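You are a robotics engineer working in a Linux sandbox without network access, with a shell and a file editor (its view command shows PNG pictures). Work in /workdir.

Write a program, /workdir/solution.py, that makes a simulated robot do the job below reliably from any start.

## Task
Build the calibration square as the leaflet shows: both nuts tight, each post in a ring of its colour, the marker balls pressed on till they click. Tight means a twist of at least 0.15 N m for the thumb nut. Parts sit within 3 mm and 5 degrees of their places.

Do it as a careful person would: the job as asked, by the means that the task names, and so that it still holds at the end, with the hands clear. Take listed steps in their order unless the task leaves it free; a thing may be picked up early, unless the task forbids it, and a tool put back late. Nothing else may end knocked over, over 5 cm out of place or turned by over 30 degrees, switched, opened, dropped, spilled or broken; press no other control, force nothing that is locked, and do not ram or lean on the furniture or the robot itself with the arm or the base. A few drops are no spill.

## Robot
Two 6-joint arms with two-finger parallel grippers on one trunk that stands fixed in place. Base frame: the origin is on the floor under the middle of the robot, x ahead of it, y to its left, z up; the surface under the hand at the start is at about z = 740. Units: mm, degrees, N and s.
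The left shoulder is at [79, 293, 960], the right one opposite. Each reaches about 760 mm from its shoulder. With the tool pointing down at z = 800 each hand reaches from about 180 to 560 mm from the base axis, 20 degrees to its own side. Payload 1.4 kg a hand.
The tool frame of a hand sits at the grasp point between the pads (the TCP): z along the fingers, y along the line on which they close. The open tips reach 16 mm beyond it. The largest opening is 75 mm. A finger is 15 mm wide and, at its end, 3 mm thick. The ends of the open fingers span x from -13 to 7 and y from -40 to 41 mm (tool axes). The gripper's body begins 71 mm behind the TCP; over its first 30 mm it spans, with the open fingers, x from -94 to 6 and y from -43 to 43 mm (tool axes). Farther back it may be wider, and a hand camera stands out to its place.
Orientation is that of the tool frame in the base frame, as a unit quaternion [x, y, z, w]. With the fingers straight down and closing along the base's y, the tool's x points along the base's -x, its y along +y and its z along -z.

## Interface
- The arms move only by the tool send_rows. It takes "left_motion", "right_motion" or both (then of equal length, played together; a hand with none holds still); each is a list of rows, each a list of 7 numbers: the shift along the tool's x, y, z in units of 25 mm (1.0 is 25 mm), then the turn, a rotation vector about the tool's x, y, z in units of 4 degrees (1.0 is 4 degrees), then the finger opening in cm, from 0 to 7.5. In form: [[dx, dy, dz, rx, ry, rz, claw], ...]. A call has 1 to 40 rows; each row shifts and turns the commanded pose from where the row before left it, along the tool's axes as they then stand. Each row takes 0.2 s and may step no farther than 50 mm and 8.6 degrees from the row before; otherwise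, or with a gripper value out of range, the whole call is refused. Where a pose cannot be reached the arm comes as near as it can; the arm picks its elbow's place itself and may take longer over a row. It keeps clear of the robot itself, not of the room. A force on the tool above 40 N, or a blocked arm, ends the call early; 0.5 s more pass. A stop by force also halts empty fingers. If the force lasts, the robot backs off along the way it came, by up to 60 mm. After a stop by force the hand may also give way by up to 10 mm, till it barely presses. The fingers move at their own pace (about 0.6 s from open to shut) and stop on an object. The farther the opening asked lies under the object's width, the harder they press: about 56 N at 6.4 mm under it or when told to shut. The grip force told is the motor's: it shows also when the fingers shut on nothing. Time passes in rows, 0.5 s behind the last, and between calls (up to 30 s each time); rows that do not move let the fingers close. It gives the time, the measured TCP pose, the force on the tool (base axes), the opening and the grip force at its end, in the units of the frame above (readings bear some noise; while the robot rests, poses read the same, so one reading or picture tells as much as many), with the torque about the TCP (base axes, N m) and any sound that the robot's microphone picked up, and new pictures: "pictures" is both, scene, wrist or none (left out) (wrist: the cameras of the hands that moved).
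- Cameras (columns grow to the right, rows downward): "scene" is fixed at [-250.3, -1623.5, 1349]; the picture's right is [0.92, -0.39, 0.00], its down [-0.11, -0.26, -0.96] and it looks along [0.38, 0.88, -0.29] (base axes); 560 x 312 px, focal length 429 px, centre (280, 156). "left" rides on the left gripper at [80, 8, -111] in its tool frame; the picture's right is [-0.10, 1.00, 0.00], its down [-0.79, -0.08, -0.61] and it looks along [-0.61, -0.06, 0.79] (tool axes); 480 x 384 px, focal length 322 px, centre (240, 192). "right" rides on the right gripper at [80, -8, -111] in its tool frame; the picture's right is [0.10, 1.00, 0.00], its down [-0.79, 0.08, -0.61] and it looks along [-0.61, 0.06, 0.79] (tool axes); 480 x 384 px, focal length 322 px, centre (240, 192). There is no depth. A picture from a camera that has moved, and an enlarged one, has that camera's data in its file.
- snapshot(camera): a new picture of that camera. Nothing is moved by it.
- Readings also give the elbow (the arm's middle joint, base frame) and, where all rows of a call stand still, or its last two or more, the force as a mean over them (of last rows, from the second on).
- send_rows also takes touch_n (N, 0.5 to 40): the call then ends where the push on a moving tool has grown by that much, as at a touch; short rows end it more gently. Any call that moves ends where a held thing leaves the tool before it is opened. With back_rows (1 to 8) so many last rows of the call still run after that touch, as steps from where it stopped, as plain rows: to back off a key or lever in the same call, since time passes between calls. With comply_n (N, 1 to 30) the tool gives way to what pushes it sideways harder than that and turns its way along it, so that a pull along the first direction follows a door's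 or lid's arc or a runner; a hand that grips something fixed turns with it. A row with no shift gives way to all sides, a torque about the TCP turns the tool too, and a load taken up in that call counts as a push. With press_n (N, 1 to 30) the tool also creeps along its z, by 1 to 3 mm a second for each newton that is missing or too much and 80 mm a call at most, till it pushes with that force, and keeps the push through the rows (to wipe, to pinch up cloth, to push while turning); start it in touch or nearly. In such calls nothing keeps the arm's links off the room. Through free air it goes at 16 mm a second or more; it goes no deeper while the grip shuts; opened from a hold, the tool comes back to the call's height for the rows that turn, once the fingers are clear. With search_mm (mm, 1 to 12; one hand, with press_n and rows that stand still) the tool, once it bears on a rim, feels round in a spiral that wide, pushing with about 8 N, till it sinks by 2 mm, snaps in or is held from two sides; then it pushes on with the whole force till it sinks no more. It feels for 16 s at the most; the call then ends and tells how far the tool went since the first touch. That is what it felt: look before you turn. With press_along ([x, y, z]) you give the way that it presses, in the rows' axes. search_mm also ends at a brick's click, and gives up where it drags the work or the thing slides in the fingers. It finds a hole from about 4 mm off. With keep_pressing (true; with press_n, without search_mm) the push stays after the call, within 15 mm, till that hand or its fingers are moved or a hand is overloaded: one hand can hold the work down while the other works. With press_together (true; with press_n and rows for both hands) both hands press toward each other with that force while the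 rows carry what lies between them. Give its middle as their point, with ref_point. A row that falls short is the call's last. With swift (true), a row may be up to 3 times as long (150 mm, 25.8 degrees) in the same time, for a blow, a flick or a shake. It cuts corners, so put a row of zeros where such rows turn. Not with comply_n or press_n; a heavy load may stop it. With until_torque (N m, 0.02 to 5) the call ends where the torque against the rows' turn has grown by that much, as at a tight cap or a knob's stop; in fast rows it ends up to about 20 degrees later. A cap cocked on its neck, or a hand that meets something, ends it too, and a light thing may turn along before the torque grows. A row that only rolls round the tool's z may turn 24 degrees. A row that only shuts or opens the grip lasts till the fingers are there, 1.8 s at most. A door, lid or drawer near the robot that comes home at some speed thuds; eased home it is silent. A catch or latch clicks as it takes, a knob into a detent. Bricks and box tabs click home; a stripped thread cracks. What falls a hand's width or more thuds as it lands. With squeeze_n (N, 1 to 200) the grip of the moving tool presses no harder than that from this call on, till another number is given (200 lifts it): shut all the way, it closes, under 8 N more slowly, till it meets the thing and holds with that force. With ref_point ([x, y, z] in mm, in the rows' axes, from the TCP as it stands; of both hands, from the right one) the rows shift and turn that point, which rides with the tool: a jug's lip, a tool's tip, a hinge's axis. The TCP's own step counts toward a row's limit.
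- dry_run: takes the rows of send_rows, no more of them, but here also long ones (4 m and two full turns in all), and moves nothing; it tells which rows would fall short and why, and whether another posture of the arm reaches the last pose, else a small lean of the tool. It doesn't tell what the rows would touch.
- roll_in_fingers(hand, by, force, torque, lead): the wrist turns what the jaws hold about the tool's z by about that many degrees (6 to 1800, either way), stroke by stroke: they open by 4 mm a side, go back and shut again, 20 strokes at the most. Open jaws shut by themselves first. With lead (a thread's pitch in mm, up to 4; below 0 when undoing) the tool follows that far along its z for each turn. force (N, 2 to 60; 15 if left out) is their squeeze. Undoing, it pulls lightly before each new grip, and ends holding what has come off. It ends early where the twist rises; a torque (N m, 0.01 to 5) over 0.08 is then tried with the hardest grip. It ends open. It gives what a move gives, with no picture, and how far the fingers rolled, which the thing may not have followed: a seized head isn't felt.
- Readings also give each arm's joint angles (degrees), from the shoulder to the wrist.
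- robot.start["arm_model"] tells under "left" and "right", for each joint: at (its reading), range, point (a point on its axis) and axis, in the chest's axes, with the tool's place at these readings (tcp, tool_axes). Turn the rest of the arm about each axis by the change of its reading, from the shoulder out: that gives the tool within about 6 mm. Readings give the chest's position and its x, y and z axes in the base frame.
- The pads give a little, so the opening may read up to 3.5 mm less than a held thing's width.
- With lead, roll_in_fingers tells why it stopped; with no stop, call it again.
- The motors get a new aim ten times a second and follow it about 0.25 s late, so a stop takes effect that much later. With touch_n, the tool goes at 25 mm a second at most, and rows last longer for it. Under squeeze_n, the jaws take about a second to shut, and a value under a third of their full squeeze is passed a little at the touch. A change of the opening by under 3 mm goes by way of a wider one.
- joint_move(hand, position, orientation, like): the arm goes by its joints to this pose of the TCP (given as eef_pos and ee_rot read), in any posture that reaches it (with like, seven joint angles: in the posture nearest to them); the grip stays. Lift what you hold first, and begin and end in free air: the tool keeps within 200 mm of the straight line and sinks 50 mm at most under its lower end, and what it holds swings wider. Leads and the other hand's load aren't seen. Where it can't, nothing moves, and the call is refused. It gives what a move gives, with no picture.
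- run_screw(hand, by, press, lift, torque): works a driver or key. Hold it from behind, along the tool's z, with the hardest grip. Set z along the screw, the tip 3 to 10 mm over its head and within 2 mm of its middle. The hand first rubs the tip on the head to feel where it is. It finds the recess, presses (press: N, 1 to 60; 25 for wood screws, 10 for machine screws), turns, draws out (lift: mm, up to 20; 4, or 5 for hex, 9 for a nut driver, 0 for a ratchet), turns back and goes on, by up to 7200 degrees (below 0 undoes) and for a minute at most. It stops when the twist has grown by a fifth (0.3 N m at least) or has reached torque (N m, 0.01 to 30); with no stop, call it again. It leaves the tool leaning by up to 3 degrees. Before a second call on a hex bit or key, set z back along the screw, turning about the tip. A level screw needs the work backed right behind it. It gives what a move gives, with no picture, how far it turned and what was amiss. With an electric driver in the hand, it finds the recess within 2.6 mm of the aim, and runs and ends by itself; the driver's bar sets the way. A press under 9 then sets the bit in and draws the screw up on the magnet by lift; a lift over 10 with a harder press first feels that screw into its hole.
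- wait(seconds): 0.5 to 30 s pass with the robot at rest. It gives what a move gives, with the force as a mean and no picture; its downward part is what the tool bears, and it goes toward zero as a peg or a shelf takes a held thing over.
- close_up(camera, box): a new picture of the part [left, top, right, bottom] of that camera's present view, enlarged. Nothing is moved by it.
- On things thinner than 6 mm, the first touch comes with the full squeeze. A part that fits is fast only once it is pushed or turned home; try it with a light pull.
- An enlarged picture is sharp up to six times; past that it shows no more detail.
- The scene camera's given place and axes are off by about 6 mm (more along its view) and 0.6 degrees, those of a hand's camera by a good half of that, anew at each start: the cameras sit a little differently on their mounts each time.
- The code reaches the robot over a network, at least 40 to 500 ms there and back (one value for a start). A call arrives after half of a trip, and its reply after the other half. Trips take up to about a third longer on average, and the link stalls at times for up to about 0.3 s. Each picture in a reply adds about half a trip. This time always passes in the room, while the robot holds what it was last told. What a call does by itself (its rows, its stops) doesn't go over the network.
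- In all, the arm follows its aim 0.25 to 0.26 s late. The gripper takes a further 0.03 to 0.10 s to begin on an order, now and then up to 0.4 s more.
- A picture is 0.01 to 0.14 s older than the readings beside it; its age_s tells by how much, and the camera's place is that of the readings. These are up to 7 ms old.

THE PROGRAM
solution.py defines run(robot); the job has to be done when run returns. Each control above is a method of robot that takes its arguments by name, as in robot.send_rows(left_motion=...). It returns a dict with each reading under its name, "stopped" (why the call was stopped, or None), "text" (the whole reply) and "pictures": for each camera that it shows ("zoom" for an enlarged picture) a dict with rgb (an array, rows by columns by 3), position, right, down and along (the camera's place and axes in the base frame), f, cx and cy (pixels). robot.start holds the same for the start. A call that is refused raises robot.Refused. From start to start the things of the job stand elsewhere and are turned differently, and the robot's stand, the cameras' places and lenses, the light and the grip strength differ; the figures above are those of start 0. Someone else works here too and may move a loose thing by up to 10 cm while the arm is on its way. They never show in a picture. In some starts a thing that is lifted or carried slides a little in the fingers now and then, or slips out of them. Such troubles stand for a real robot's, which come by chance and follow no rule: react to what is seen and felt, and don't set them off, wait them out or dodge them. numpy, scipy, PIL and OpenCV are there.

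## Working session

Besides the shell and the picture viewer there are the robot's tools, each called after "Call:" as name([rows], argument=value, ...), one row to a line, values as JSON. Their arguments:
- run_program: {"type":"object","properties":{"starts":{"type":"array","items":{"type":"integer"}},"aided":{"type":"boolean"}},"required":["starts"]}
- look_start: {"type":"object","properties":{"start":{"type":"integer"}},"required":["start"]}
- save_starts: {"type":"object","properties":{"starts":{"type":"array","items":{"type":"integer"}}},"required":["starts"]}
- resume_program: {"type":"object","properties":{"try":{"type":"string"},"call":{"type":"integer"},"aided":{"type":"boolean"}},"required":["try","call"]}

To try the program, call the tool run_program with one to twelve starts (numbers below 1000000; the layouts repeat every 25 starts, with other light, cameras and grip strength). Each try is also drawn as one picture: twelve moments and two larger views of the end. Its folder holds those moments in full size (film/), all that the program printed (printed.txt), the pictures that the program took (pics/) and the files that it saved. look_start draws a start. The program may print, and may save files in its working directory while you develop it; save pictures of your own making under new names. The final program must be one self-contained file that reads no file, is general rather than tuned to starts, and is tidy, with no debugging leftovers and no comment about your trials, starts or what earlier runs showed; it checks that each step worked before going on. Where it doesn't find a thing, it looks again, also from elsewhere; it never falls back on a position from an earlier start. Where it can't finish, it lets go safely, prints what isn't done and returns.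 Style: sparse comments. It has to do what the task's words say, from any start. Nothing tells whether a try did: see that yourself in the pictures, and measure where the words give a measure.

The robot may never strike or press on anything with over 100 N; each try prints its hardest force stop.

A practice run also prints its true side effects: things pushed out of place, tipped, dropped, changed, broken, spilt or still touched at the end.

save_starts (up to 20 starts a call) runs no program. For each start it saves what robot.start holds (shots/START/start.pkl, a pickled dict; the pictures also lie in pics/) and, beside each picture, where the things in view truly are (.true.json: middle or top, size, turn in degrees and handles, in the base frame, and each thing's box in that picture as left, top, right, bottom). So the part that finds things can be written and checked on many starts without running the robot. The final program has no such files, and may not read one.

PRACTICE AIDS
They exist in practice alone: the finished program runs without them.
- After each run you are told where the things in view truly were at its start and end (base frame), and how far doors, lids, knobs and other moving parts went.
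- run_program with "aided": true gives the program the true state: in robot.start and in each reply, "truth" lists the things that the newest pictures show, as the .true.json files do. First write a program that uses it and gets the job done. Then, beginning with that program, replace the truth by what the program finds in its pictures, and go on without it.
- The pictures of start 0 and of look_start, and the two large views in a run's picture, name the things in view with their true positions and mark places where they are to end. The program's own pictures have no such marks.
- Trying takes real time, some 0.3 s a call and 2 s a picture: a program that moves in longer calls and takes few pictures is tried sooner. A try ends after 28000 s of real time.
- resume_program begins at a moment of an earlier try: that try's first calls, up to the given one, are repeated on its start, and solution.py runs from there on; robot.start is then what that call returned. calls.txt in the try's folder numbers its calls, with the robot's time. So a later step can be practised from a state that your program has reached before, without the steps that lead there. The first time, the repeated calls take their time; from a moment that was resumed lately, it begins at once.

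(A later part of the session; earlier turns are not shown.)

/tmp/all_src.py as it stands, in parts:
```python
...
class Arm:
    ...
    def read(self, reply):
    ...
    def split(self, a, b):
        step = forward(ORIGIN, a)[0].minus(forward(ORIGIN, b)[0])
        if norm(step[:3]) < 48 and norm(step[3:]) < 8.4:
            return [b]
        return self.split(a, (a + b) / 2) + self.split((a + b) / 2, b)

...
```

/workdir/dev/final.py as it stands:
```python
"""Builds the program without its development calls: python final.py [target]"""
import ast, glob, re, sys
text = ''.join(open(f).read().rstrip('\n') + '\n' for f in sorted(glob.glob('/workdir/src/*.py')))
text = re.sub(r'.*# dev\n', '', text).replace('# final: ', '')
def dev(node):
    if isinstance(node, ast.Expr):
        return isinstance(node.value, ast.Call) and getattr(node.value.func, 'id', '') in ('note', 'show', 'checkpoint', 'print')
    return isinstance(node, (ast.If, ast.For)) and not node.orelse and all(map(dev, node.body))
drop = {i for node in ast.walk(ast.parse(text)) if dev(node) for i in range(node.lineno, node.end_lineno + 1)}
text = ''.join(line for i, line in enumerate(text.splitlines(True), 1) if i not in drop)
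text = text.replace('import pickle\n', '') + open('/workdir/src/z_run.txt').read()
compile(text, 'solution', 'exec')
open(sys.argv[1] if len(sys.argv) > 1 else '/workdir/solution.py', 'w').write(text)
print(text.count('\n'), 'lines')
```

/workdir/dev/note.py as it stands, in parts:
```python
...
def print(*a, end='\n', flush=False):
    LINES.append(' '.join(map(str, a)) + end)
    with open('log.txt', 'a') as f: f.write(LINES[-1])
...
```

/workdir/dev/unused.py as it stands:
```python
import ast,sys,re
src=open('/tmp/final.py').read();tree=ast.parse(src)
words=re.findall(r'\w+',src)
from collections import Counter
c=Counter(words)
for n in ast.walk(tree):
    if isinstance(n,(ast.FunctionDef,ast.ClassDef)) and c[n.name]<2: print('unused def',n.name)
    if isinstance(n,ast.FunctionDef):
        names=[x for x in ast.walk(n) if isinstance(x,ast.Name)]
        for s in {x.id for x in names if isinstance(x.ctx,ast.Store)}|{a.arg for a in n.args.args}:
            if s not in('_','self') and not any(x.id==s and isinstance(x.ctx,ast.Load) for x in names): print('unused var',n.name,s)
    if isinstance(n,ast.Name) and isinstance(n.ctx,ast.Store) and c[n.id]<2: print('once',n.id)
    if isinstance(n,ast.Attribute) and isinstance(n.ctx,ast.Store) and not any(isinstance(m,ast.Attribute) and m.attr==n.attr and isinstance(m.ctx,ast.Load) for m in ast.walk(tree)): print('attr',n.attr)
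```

```bash
cd /workdir; python - <<'E'
import re,glob
for f in sorted(glob.glob('runs/04[789]_*/log.txt')+glob.glob('runs/05*/log.txt')):
    for seg in re.split(r'(?=MOVE )',open(f).read()):
        m=re.match(r'MOVE (\w+) arm (\w+) place \[.*?\] \[(.*?)\] (\S+) (\S+)',seg)
        if m and (float(m[5])>20 or seg.count('hover')>1):
            print(f.split('/')[1],m[1],m[2],m[3],m[4],m[5],'tries',seg.count('hover'),re.findall(r'TROUBLE: (.{20})',seg)[:1],re.findall(r'grip \[.*?\] (\S+)',seg)[:1],re.findall(r'hover \d \[.*?\]\n ?(\S+ \S+)',seg)[:2])
E
```

```text
048_start11 short right 291.3 -41.5 740.0 0.66 24.0 tries 1 [] ['0.9'] ['0.1,0.2,18.3 0.5,0.1,11.4']
048_start15 long right 290.1 41.4 740.0 0.11 0.0 tries 2 [] ['0.81'] ['0.1,0.1,18.7 0.1,0.7,13.0', '-0.1,-1.0,19.3 0.1,-0.2,13.1']
048_start16 short right 270.5 -119.9 740.0 0.69 24.0 tries 1 [] ['0.85'] ['-0.4,-0.5,18.4 -0.1,-0.3,12.5']
048_start18 long left 311.5 -140.4 740.0 1.15 30.0 tries 1 [] ['0.66'] ['-0.7,0.8,18.6 -0.4,0.9,10.8']
048_start19 short left 328.7 -181.6 740.0 0.28 0.0 tries 2 [] ['0.92'] ['1.2,-1.7,23.3 0.8,-2.9,22.9', '0.4,0.5,18.2 0.2,0.6,12.4']
048_start19 long right 329.0 -182.7 740.0 1.07 24.0 tries 1 [] ['0.83'] ['-0.3,0.8,18.6 -0.4,1.1,12.0']
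048_start55 short left 290.1 -119.4 740.0 0.84 12.0 tries 3 [] ['0.92'] ['0.4,0.8,18.7 0.9,-0.2,13.4']
049_start18 short right 310.7 -140.3 740.0 0.17 0.0 tries 10 ['the short arm does n'] ['0.77'] ['-0.1,0.2,20.9 -0.2,0.7,19.8', '0.0,-0.2,20.7 -0.0,0.3,20.1']
049_start18 long left 310.5 -140.1 740.0 1.14 30.0 tries 4 ['cannot see the long '] ['0.66'] ['3.8,-2.1,11.4 5.1,-3.6,9.2']
049_start18 long left 312.3 -139.6 740.0 1.85 30.0 tries 3 ['cannot see the long '] ['0.75'] ['0.9,-1.2,22.7 0.9,-1.3,22.6', '0.8,-0.3,22.8 1.9,-1.8,22.0']
049_start18 long left 312.3 -139.6 740.0 2.55 30.0 tries 2 [] ['0.77'] ['-0.2,0.2,18.2 -0.3,0.4,12.5']
049_start32 long right 288.8 41.4 740.0 2.33 30.0 tries 0 ['stopped in row 14 (r'] [] []
049_start32 long right 288.8 41.4 740.0 0.75 24.0 tries 1 [] ['0.59'] ['-0.2,-0.4,18.5 0.1,0.2,12.4']
049_start32 short left 290.6 43.1 740.0 0.2 0.0 tries 2 [] ['0.69'] ['0.1,-0.2,22.2 0.1,-0.1,21.9', '-0.4,0.2,18.9 -0.7,0.1,11.0']
049_start33 long right 309.4 38.2 740.0 1.19 30.0 tries 1 [] ['0.89'] ['-0.1,-0.6,18.6 -0.2,-0.5,11.6']
049_start36 short right 290.8 -41.4 740.0 0.66 24.0 tries 0 ['the held thing left '] [] []
049_start39 short left 290.8 78.1 740.0 0.2 0.0 tries 3 [] ['0.72'] ['0.1,0.5,20.1 -0.5,0.7,12.8', '0.8,0.4,19.8 -0.0,0.8,12.6']
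049_start43 long left 310.3 -139.5 740.0 1.14 30.0 tries 1 [] ['0.72'] ['-0.4,1.2,20.4 -1.0,0.9,14.0']
050_start44 long right 330.6 -182.3 740.0 1.08 24.0 tries 1 [] ['0.82'] ['0.1,0.2,18.9 -0.2,-0.1,11.9']
050_start51 short left 310.7 -99.8 740.0 0.73 24.0 tries 0 ['stopped in row 10 (l'] [] []
050_start51 short left 310.7 -99.8 740.0 1.11 24.0 tries 1 [] ['0.92'] ['-0.2,0.4,19.2 0.4,0.1,11.6']
050_start54 long right 268.6 -82.8 740.0 2.09 30.0 tries 2 [] ['0.49'] ['0.1,0.1,21.9 0.3,0.5,19.6', '0.6,0.1,21.6 0.7,0.1,19.0']
050_start57 long right 289.4 39.8 740.0 2.36 30.0 tries 1 ['cannot see the long '] ['0.0'] ['-1.5,0.0,5.0 -0.6,-0.4,0.1']
050_start58 short left 309.0 40.0 740.0 0.46 0.0 tries 2 [] ['0.91'] ['-0.5,0.5,22.3 -0.6,0.4,22.3', '0.1,0.4,18.4 0.4,0.4,13.4']
050_start58 long right 308.7 41.1 740.0 1.19 30.0 tries 1 [] ['0.85'] ['-1.1,0.8,18.4 0.1,1.2,11.3']
051_start41 short right 268.5 -121.3 740.0 0.69 24.0 tries 2 [] ['0.86'] ['-0.0,-0.0,21.5 0.2,0.1,20.7', '0.3,0.9,20.3 0.4,0.4,14.6']
051_start52 short left 310.3 -100.3 740.0 0.09 0.0 tries 3 [] ['0.91'] ['-0.3,1.0,20.4 -0.2,0.8,13.3', '0.3,0.0,17.3 0.7,0.1,11.5']
051_start58 short left 310.0 39.4 740.0 0.52 0.0 tries 2 [] ['0.93'] ['-0.2,0.1,22.2 -0.1,-0.0,22.1', '0.1,0.3,20.0 0.3,0.3,12.0']
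051_start58 long right 309.7 41.2 740.0 1.19 30.0 tries 1 [] ['0.83'] ['-0.1,0.1,19.5 0.1,0.4,13.3']
051_start61 short right 270.1 -61.5 740.0 0.66 24.0 tries 1 [] ['0.82'] ['-0.5,0.1,19.6 -0.1,0.7,13.0']
051_start61 long right 269.5 -59.3 740.0 0.09 0.0 tries 2 [] ['0.69'] ['0.1,0.3,19.7 -0.4,0.6,13.3', '-0.9,-0.2,19.4 -0.3,0.1,13.1']
052_start66 short right 310.8 -138.8 740.0 0.7 24.0 tries 1 [] ['0.84'] ['0.2,-0.1,20.0 0.2,-0.1,14.4']
052_start68 long left 309.7 -140.7 740.0 1.03 30.0 tries 3 ['cannot see the long '] ['0.53'] ['0.7,-0.6,22.6 0.6,-0.7,22.1', '3.8,-2.9,12.0 left']
052_start68 long left 312.0 -141.2 740.0 1.86 30.0 tries 2 ['cannot see the long '] ['0.62'] ['3.9,-2.8,10.8 3.8,-3.5,8.5']
052_start68 long left 312.1 -141.2 740.0 2.56 30.0 tries 2 ['cannot see the long '] ['0.62'] ['0.9,-0.9,6.8 0.9,-1.0,0.9']
052_start68 long left 312.0 -141.4 740.0 3.26 30.0 tries 3 ['cannot see the long '] ['0.57'] ['0.9,-1.2,23.3 1.0,-1.2,23.0', '2.7,-1.2,9.0 2.5,-1.6,3.7']
052_start68 long left 312.0 -141.7 740.0 3.97 30.0 tries 4 ['cannot see the long '] ['0.62'] ['0.6,-1.6,23.3 1.3,-2.2,21.4', '0.6,-0.6,7.4 0.7,-0.4,2.2']
052_start68 long left 311.8 -141.0 740.0 4.66 30.0 tries 3 ['cannot see the long '] ['0.55'] ['-0.0,-0.4,22.9 0.9,-2.2,22.7', '0.9,-0.6,20.8 1.4,-1.7,20.4']
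052_start68 long left 313.0 -139.4 740.0 5.35 30.0 tries 2 ['cannot see the long '] ['0.5'] ['3.6,-2.5,12.0 left']
052_start68 long left 312.2 -141.2 740.0 6.06 30.0 tries 1 [] ['0.57'] ['-0.6,0.5,21.2 -0.8,0.6,13.9']
052_start69 long right 331.6 -81.7 740.0 1.04 0.0 tries 8 [] ['0.7'] ['-0.2,0.2,22.5 -0.2,0.3,21.9', '-0.3,-0.4,19.5 -0.3,-0.4,13.8']
```

```bash
cd /workdir; ls; ls src dev; wc -l src/*; python dev/final.py /tmp/final.py; python dev/unused.py; awk 'length>120' /tmp/final.py | head; wc -l /tmp/final.py
```

```text
bak
dev
pics
runs
shots
solution.py
src
start0
dev:
ba0.py
build.py
cache_0.pkl
cache_1.pkl
cache_11.pkl
cache_13.pkl
cache_14.pkl
cache_17.pkl
cache_2.pkl
cache_3.pkl
cache_4.pkl
cache_6.pkl
cal1.py
cal2.py
cal3.py
cal4.py
cal5.py
chk.py
col0.py
col1.py
det1.py
det2.py
det3.py
dims.py
dims2.py
drift.py
edit.py
ext.py
final.py
fk0.py
gm.py
hand1.py
hand2.py
hooks.py
j1.py
j2.py
j3.py
kin.py
lean.py
lib0.py
load.py
lv.py
mont.py
note.py
nt.py
off.py
plan1.py
rec.py
replay.py
sag.py
surv.py
surv_opt.py
surv_optL.py
surv_optR.py
t1.py
t10.py
t11.py
t12.py
t13.py
t2.py
t3.py
t4.py
t5.py
t6.py
t7.py
t8.py
t9.py
t_a.py
t_b.py
t_c.py
t_survey.py
t_survey2.py
tdrag.py
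unused.py

src:
a_geometry.py
b_shapes.py
c_vision.py
d_parts.py
e_kinematics.py
f_arm.py
g_finding.py
h_bench.py
i_planning.py
j_job.py
k_inspect.py
k_nuts.py
l_handling.py
z_run.txt
   139 src/a_geometry.py
   163 src/b_shapes.py
   173 src/c_vision.py
    67 src/d_parts.py
    54 src/e_kinematics.py
   194 src/f_arm.py
   315 src/g_finding.py
   106 src/h_bench.py
   226 src/i_planning.py
   390 src/j_job.py
   139 src/k_inspect.py
    95 src/k_nuts.py
   430 src/l_handling.py
    10 src/z_run.txt
  2501 total
2458 lines
unused def run
unused def __mul__
unused def __call__
attr around
2458 /tmp/final.py
```

```bash
cd /workdir; cat src/j_job.py
```

```text
# ---------------------------------------------------------------- the job

SURVEY = {
    "left": [(0, 2, 118, 66, -10, 40), (14, 28, 86, 60, 24, 68), (-4, 26, 88, 50, -32, 86),
             (-40, 40, 64, 60, -2, 60), (-40, 50, 52, 80, -18, 14), (-6, 18, 102, 38, 8, -24),
             (-28, 48, 68, 78, 38, -32), (-52, 38, 68, 78, -4, -94), (-20, 30, 88, 42, 20, -94),
             (6, 12, 122, 32, 38, -82), (10, 22, 88, 60, 24, -94), (30, 40, 78, 80, 24, -58)],
    "right": [(-22, 40, 64, 82, -16, 66), (-14, 16, 118, 42, -40, 70), (-4, 16, 102, 38, -8, 78),
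              (40, 46, 56, 72, 12, 92), (16, 36, 86, 74, -28, 36), (34, 40, 64, 58, 10, -6),
              (36, -2, 112, 54, 10, -26), (16, 26, 92, 44, -4, -74), (-8, 26, 90, 44, 28, -98),
              (-18, 0, 132, 22, 30, -106), (-24, 10, 106, 54, 14, -92), (-26, 26, 88, 72, -16, -100)]}

# How deep a part goes in after its first touch, the point of it that goes in first, and how high that may stay.
SEATS = {"corner piece": (0, ORIGIN, 8), **{kind: (STUD_TOP - 10, (STUD, 0, 10), 3) for kind in RINGS},
         "nut": (STUD_TOP - THREAD, ORIGIN, 2.5), "level": (POCKET_DEPTH, ORIGIN, 3), "ball": (PIN, ORIGIN, 4.5),
         **{colour + " post": (SOCKET, ORIGIN, 3) for colour in POST_TOP}}


class Place:
    """Where a part belongs, on the place of the part that carries it."""

    def __init__(self, kind, carrier, at=(0, 0, 0), yaw=0):
        self.kind, self.carrier, self.offset = kind, carrier, Pose(at, rz(yaw))
        self.thing, self.tight = None, False

    @property
    def target(self):
        return self.carrier.pose * self.offset if self.carrier else self.offset

    @property
    def pose(self):
        return self.thing.pose if self.thing else self.target

    @property
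    def base(self):
        """The flat part that this one is on."""
        return self.carrier if self.carrier.kind in FLAT else self.carrier.base

    def carries(self, other):
        return other is self or other.carrier is not None and self.carries(other.carrier)


def leaflet():
    corner = Place("corner piece", None)
    arms = [Place("long arm", corner), Place("short arm", corner, yaw=90)]
    posts = [Place(colour + " post", arm, (x, 0, DECK - SOCKET)) for arm in arms for x, colour in RINGS[arm.kind]]
    posts.append(Place("gold post", corner, (0, 0, DECK - SOCKET)))
    return [[corner], arms, [Place("nut", arm, (STUD, 0, THREAD)) for arm in arms],
            [Place("level", arm, (POCKET[arm.kind], 0, DECK - POCKET_DEPTH)) for arm in arms], posts,
            [Place("ball", post, (0, 0, POST_TOP[post.kind.split()[0]])) for post in posts]]


def settle(thing):
    """Sets a resting thing's pose flat on what it rests on."""
    if thing.perched:
        return
    floor = min((TABLE, TABLE + HOLDER, thing.floor + 3), key=lambda z: abs(z - thing.floor))
    floor = thing.floor if floor == thing.floor + 3 else floor
    thing.pose = thing.pose.turned(swing(thing.pose.R @ thing.rest.R[2], UP), thing.middle).raised(floor - thing.floor)


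def on_the_bench(thing, R, spot):
    return Pose((spot - R @ thing.shape.middle) * [1, 1, 0] + (TABLE - (thing.shape.corners @ R[2]).min()) * UP, R)


def righted(thing):
    """How to turn a thing to stand it up. A fallen level, turned most of the way, tips on by itself."""
    if thing.kind == "level" and thing.pose.lean > 10:
        return [rx(side * (thing.pose.lean - 66)) for side in (1, -1)]
    return [np.eye(3)]


class Workplace:
    """What is known of the bench and the parts, and the choice of the next move."""

    def __init__(self, robot):
        self.robot, self.arms = robot, [Arm(robot, "left"), Arm(robot, "right")]
        self.steps = leaflet()
        self.places = [place for step in self.steps for place in step]
        self.things, self.bench, self.site, self.vain_searches = [], None, None, 0

    @property
    def loose(self):
        return [thing for thing in self.things if all(place.thing is not thing for place in self.places)]

    def besides(self, *things):
        return [thing for thing in self.things if thing not in things]

    def screens(self, thing, *ignored):
        return [(other.shape, other.pose) for other in self.besides(thing, *ignored)
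                if norm(other.middle - thing.middle) < 200]

    # ------------------------------------------------------------ looking about

    def parking(self, arm):
        return np.array([35.0 * arm.sign, 2, 95, 80, 0, 0])

    def park(self, arm):
        if np.abs(arm.aim - self.parking(arm)).max() > 3:
            self.go(arm, self.parking(arm))

    def travel(self, arm, q, opening=None, picture=False):
        self.park(self.arms[arm is self.arms[0]])
        return self.go(arm, q, opening, picture)

    def go(self, arm, q, opening=None, picture=False):
        widest = max(arm.opening, opening or 0) if not arm.held else arm.width
        stops = route(arm, q, self.bench.cloud(self.besides(arm.held)), widest) if self.bench else [q]
        return arm.glide(stops, opening, picture=picture)

    def survey(self):
        looks = []
        for arm in self.arms:
            arm.glide([self.parking(arm)], 0, 170)
        for arm in self.arms:
            for q in SURVEY[arm.side]:
                looks.append(Look(arm, arm.glide([np.array(q, float)], 0, 170, True)))
            arm.glide([self.parking(arm)], 0, 170)
        balance(looks)
        self.things = find_things(self.arms, looks)
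        for thing in self.things:
            thing.sightings = []
            settle(thing)
        self.bench = Bench(looks, self.things)
        note("found", len(self.things))

    def views_of(self, point, count, distance=270.0, arms=None):
        """Pictures of a point from different sides."""
        arms, cloud, options, taken = arms or self.arms, self.bench.cloud(self.things), [], []
        for farther, sides in ((0, [0]), (60, [0]), (60, [-0.4, 0.4]), (130, [-0.4, 0, 0.4])):
            if len(options) >= 2 * count:
                break
            for arm, yaw, tilt, side in itertools.product(arms, range(0, 360, 20), (-15, 0, 15, 30), sides):
                eye = Pose(R=rz(yaw) @ DOWN @ ry(tilt)) * arm.eye()
                ray = eye.R @ unit([side, -0.2, 1])
                tool = Pose(point - (distance + farther) * ray, eye.R) * arm.eye().inverse
                q = arm.joints_for(tool, margin=3)
                if (q is not None and not arm.held and ray[2] < -0.6 and clearance(cloud, tool, 0) > 18
                        and not self.bench.hides(point, (tool * arm.eye()).p)):
                    options.append((strain(q) + ray[2] + farther / 150, arm, q, ray))
        for _ in range(count if options else 0):
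            _, arm, q, ray = min(options, key=lambda o: o[0] + norm(o[2] - o[1].aim) / 300 + sum(
                2 * ramp(-angle_between(o[3], other), -50, 0) for other in taken))
            taken.append(ray)
            yield Look(arm, self.travel(arm, q, 0, picture=True))

    def seek(self, kind, near=None, ignored=()):
        """Finds a loose thing that is not on the list: around a point first, then all over the bench."""
        beside = rz(137 * self.vain_searches)[:, 0] * 50 * (self.vain_searches > 0)
        spots = [beside + (x, y, TABLE) for y in range(-520, 500, 165) for x in (280, 470, 650)]
        if near is not None:
            spots.sort(key=lambda spot: norm(spot - near))
        looks = []
        for point, count in [(near, 4)] * (near is not None) + [(spot, 2 + (self.vain_searches > 0)) for spot in spots]:
            for look in self.views_of(np.r_[point[:2], TABLE + 10], count):
                look.decks = [thing for thing in self.besides(*ignored) if thing.kind in FLAT and kind not in FLAT]
                looks.append(look)
                before = [Thing(kind, thing.pose) for thing in ignored if thing and thing.kind == kind]
                found = [new for new in recount(looks[-4:], before, kinds=[kind]) if len(new.sightings) > 1
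                         and not any(overlap(known, new) for known in self.besides(*ignored))]
                if found:
                    thing = min(found, key=lambda new: norm(new.middle - point))
                    thing.sightings = []
                    if thing.perched or kind != "ball" and thing.shape.spin == 0 and thing.pose.lean > 20:
                        nearest = min(self.arms, key=lambda arm: norm(thing.middle - arm.base))
                        triangulate(thing, list(self.views_of(thing.middle, 3, 200, [nearest])),
                                    self.screens(thing, *ignored))
                    settle(thing)
                    note("found", kind, thing.pose.p, thing.pose.yaw, thing.pose.lean, len(looks))
                    return thing
        self.vain_searches += 1
        raise Trouble(f"cannot find a {kind}")

    def find_again(self, thing):
        try:
            self.things.append(self.seek(thing.kind, thing.middle, [thing]))
        finally:
            self.things.remove(thing)

    def notice(self, look, *ignored):
        """Doubts the loose things that should show in a picture and do not."""
        for thing in self.loose:
            ray = look.camera.p - thing.middle
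            if (thing not in ignored and norm(ray) < 380 and ray[2] > 0.5 * norm(ray)
                    and not self.bench.hides(thing.middle, look.camera.p)):
                points, screens = thing.pose(surface(thing.kind)[::3]), self.screens(thing, look.arm.held)
                if look.sees(points, screens, 3).mean() > (0.6 if thing.kind in RINGS else 0.95):
                    fit = Fit([look], thing.shape, thing.pose, [4, 4, 1, 0.3, 0.3, 3], 5, screens)
                    thing.doubtful = fit.support < 0.35
                    if thing.doubtful: note("doubt", thing.kind, thing.pose.p); show(look, [(thing.shape, thing.pose)])

    # ------------------------------------------------------------ planning

    def direct(self, thing, start, goal, floor=TABLE, allowed=lambda hold: True):
        """The best single grasp that takes a thing from start to goal, or None."""
        others, best = self.besides(thing), None
        here = self.bench.cloud(others + [Thing(thing.kind, start)])
        if Thing(thing.kind, start).floor > TABLE + 4:
            here = here[(here[:, 2] != TABLE + 18) | (norm(here[:, :2] - start.p[:2]) > 35)]
        there = self.bench.cloud(others + [Thing(thing.kind, goal)])
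        there = there[there[:, 2] > floor + 1]
        ends = [(pose, cloud[norm(cloud - pose(thing.shape.middle)) < 320], z) for pose, cloud, z in
                ((goal, there, floor), (start, here, Thing(thing.kind, start).floor))]
        options = sorted(holds(thing.kind, start, goal, (ends[1][2], floor)), key=lambda option: option[2])
        for (hold, width, cost), arm in itertools.product(options, self.arms):
            if not allowed(hold) or reach_cost(arm, np.array([(start * hold).p, (goal * hold).p])).max() > 5:
                continue
            poses = []
            overlaps = [pose(thing.shape.corners)[:, 2].max() - (pose * hold)(TIP_ENDS)[:, 2].min()
                        for pose in (start, goal)]
            rise = max(SEATS[thing.kind][0] + 28, max(overlaps) + 20, 36)
            for pose, cloud, z in ends:
                if cost < (best.cost if best else np.inf):
                    more, pose = stance(arm, variants(thing.kind, pose), hold, width + LEEWAY, rise, cloud, z)
                    cost += more
                    poses.append(pose)
            if cost < (best.cost if best else np.inf):
                best = Move(cost, arm, thing, poses[1], poses[0], hold, width, rise)
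        return best

    def into(self, thing, start, place):
        def allowed(hold):
            if start.lean > 20:
                return "post" in place.kind
            return (glance(hold) < 68 and abs(hold.R[2, 1]) < 0.1 and hold.lean > (150 if place.kind == "nut" else 143)
                    and (place.kind not in RINGS or 85 < hold.p[0] < 190))
        return self.direct(thing, start, place.target, TABLE if place.kind in FLAT else TABLE + DECK, allowed)

    def free_spots(self, thing, turns):
        """For each turn of the thing, its pose about the origin, the spots where it fits and their costs."""
        ghosts = [Thing(place.kind, place.pose) for place in self.places if place.kind in FLAT]
        room = self.bench.room_among(self.besides(thing) + ghosts)
        spots = GROUND[::4, ::4].reshape(-1, 3)[room[::4, ::4].ravel() > 22]
        for R in turns:
            pose = on_the_bench(thing, R, ORIGIN).raised(-TABLE)
            free = room[self.bench.cells(spots[:, None] + pose(surface(thing.kind)[::5]))].min(1)
            cost = ramp(-free, -50, -15) + 3 * ramp(-free, -120, -30) * (thing.pose.lean > 10)
            cost += ramp(-spots[:, 0], -290, -200) + norm(spots - thing.middle) / 2000
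            yield pose, spots[free > 14], cost[free > 14]

    def onward(self, thing, pose):
        """The cost of going on from a pose: to a place, or for a lying ball or level, toward standing."""
        if pose.lean < 10 or "post" in thing.kind:
            moves = [self.into(thing, pose, place) for place in self.places
                     if place.kind == thing.kind and not place.thing]
        elif pose.lean < thing.pose.lean - 45:
            return 0
        else:
            moves = [self.direct(thing, pose, on_the_bench(thing, rz(pose.yaw + yaw) @ R, pose(thing.shape.middle)))
                     for R in righted(thing) for yaw in (0, 180)]
        return min([9] + [move.cost for move in moves if move])

    def aside(self, thing):
        """A move to a free spot from which the thing can go on to one of its places."""
        kind, shape, options = thing.kind, thing.shape, []
        places = [place for place in self.places if place.kind == kind and not place.thing]
        lying = bool(thing.pose.lean > 10)
        turns = [rz(yaw) @ R for R in righted(thing) + [thing.rest.R] * lying
                 for yaw in (range(0, 360, 30) if shape.spin > 30 or R[2, 2] < 0.9 else [0])]
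        for pose, spots, cost in self.free_spots(thing, turns):
            cost += carry_cost(self.arms, thing.middle, spots) + np.min(
                [carry_cost(self.arms, spots, place.target(shape.middle)) for place in places], 0)
            cost += 3 * ((pose.lean > thing.pose.lean - 45) != (kind in ("blue post", "gold post")))
            options += [(c, pose.shifted(p)) for c, p in zip(cost, spots)]
        classes, found = ([thing.pose], [thing.pose]), []
        for cost, pose in sorted(options, key=lambda option: option[0]):
            tried = classes[int(pose.lean > thing.pose.lean - 45)]
            if len(tried) > (120 if lying else 40) or any(norm(pose(shape.middle) - other(shape.middle)) < 50
                                      and norm(pose.minus(other)[3:]) < 20 for other in tried):
                continue
            tried.append(pose)
            move = self.direct(thing, thing.pose, pose)
            if move:
                onward = self.onward(thing, pose)
                found.append((cost + move.cost + 2 * onward, onward, move))
                if onward < 0.7 or sum(option[1] < 9 for option in found) > 7:
                    break
        move = min(found, key=lambda option: option[0])[2] if found else None
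        if move is None or kind in RINGS and move.cost > 3:
            move = self.draw_near(thing) or move
        if move is None:
            raise Trouble(f"cannot get hold of the {kind}")
        return move

    def detour(self, move):
        """For an awkward hold, a move aside from where the thing can be taken in a better one."""
        thing, tool = move.thing, move.goal * move.hold
        if failures(move.arm, tool) or thing.kind in RINGS and glance(tool) > 60:
            with contextlib.suppress(Trouble):
                other = self.aside(thing)
                if other.thing is thing and other.goal and self.onward(thing, other.goal) < move.cost - 0.5:
                    return other
        return None

    def draw_near(self, thing):
        """A drag that brings a thing within reach or into the open, or a move that clears the way for it."""
        loose = [other for other in self.loose if other is not thing]
        fixed, options = self.bench.cloud(self.besides(thing, *loose)), []
        ways = [drag for arm in self.arms for drag in (drags if thing.kind in FLAT else nudges)(arm, thing)]
        if thing.kind not in FLAT:
            room = self.bench.room_among(self.besides(thing))
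            for drag in ways:
                end = thing.middle + drag.shift
                drag.cost += 3 * reach_cost(drag.arm, end) + 3 * ramp(-room[self.bench.cells(end)], -50, 0)
        for drag in sorted(ways, key=lambda way: way.cost):
            if drag.cost < min([np.inf] + [option[0] for option in options]) and drag.room(fixed) > 2:
                blocking = [other for other in loose if drag.room(other.pose(surface(other.kind))) < 3]
                options.append((drag.cost + sum(1 + 9 * (other.kind in FLAT) for other in blocking), drag, blocking))
        _, drag, blocking = min(options, key=lambda option: option[0], default=(0, None, []))
        small = [other for other in blocking if other.kind not in FLAT]
        return self.aside(small[0]) if small and thing.kind in FLAT else drag

    def blockers(self, place, thing):
        def gap(other):
            points = place.target.local(other.pose(surface(other.kind)))
            return min(solid.distance(points).min() for solid in SHAPES[place.kind].solids)
        return [other for other in self.loose if other is not thing and gap(other) < 14]

    def choose_site(self):
        """Where on the bench to build: within reach, with little to clear away."""
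        corner = next(thing for thing in self.things if thing.kind == "corner piece")
        root = self.places[0]
        root.offset = Pose()
        outline = np.vstack([place.pose(surface(place.kind)[::9]) for place in self.places[:3]])
        owners = np.array([place.kind for place in self.places[:3] for _ in surface(place.kind)[::9]])
        features = {place: place.pose(SHAPES[place.kind].middle) for place in self.places}
        sites = [corner.pose] + [Pose.flat(x, y, yaw) for x in range(230, 560, 20) for y in range(-300, 301, 20)
                                 for yaw in range(0, 360, 15)]
        R, p = np.array([site.R for site in sites]), np.array([site.p for site in sites])

        def spread(points):
            return np.einsum("sij,nj->sni", R, np.atleast_2d(points)) + p[:, None]
        cells = self.bench.cells(spread(outline))
        room, crossed = self.bench.room[cells].min(1), []
        cost = 1.5 * (np.arange(len(sites)) > 0) + 50 * (room < 8) + ramp(-room, -40, -10)
        for thing in self.things:
            if thing is not corner:
                gap = (ndimage.distance_transform_edt(~self.bench.covered([thing], 0)) * CELL)[cells]
                if thing.kind in RINGS:
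                    cost += 1.5 * (gap[:, owners == "corner piece"].min(1) < 22)
                    crossed.append(gap[:, owners != thing.kind].min(1) < 22)
                else:
                    cost += 1.3 * (gap.min(1) < 22) + 0.2 * (gap.min(1) < 40)
        cost += 1.5 * np.all(crossed, 0)
        for place, point in features.items():
            points = spread(point)[:, 0]
            sources = [thing.middle for thing in self.things if thing.kind == place.kind]
            if sources:
                cost += np.mean([carry_cost(self.arms, source, points) for source in sources], 0)
            if place.kind == "nut":
                cost += 9 * ramp(np.min([norm(points[:, :2] - arm.base[:2]) for arm in self.arms], 0), 440, 500)
            cost += (2.5 if place.kind == "nut" else 0.4) * ramp(-points[:, 0], -305, -225)
        best, tried = (np.inf, None), []
        for i in np.argsort(cost):
            if cost[i] > best[0] or len(tried) > 14:
                break
            if any(norm(sites[i].p - site.p) < 45 and abs(wrap(sites[i].yaw - site.yaw)) < 20 for site in tried):
                continue
            tried.append(sites[i])
            root.offset, total, kept = sites[i], cost[i], self.things
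            for place in self.places[0 if i else 1:3]:
                for thing in [thing for thing in kept if thing.kind == place.kind]:
                    self.things = [thing]
                    move = self.into(thing, thing.pose, place)
                    total += min(move.cost, 2.5) if move else 2.5
            self.things = kept
            best = min(best, (total, i))
        root.offset = self.site = sites[best[1]]
        note("site", root.offset.p, root.offset.yaw, best)
        if best[1] == 0:
            root.thing = corner

    def next_move(self, step):
        """The next move toward a step, and the place it fills (None if it only puts a thing aside)."""
        places = [place for place in step if not place.thing]
        things = [thing for thing in self.loose if any(place.kind == thing.kind for place in places)]
        things.sort(key=lambda thing: min(norm(thing.middle - arm.base) for arm in self.arms), reverse=True)
        for thing in things:
            moves = [(self.into(thing, thing.pose, place), place) for place in places
                     if place.kind == thing.kind and not self.blockers(place, thing)]
            moves = [(move, place) for move, place in moves if move]
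            if moves:
                move, place = min(moves, key=lambda option: option[0].cost)
                detour = self.detour(move)
                return (detour, None) if detour else (move, place)
        blocking = [other for thing in things for place in places if place.kind == thing.kind
                    for other in self.blockers(place, thing)]
        return self.aside(min(blocking, key=lambda other: other.kind in FLAT) if blocking else things[-1]), None
```

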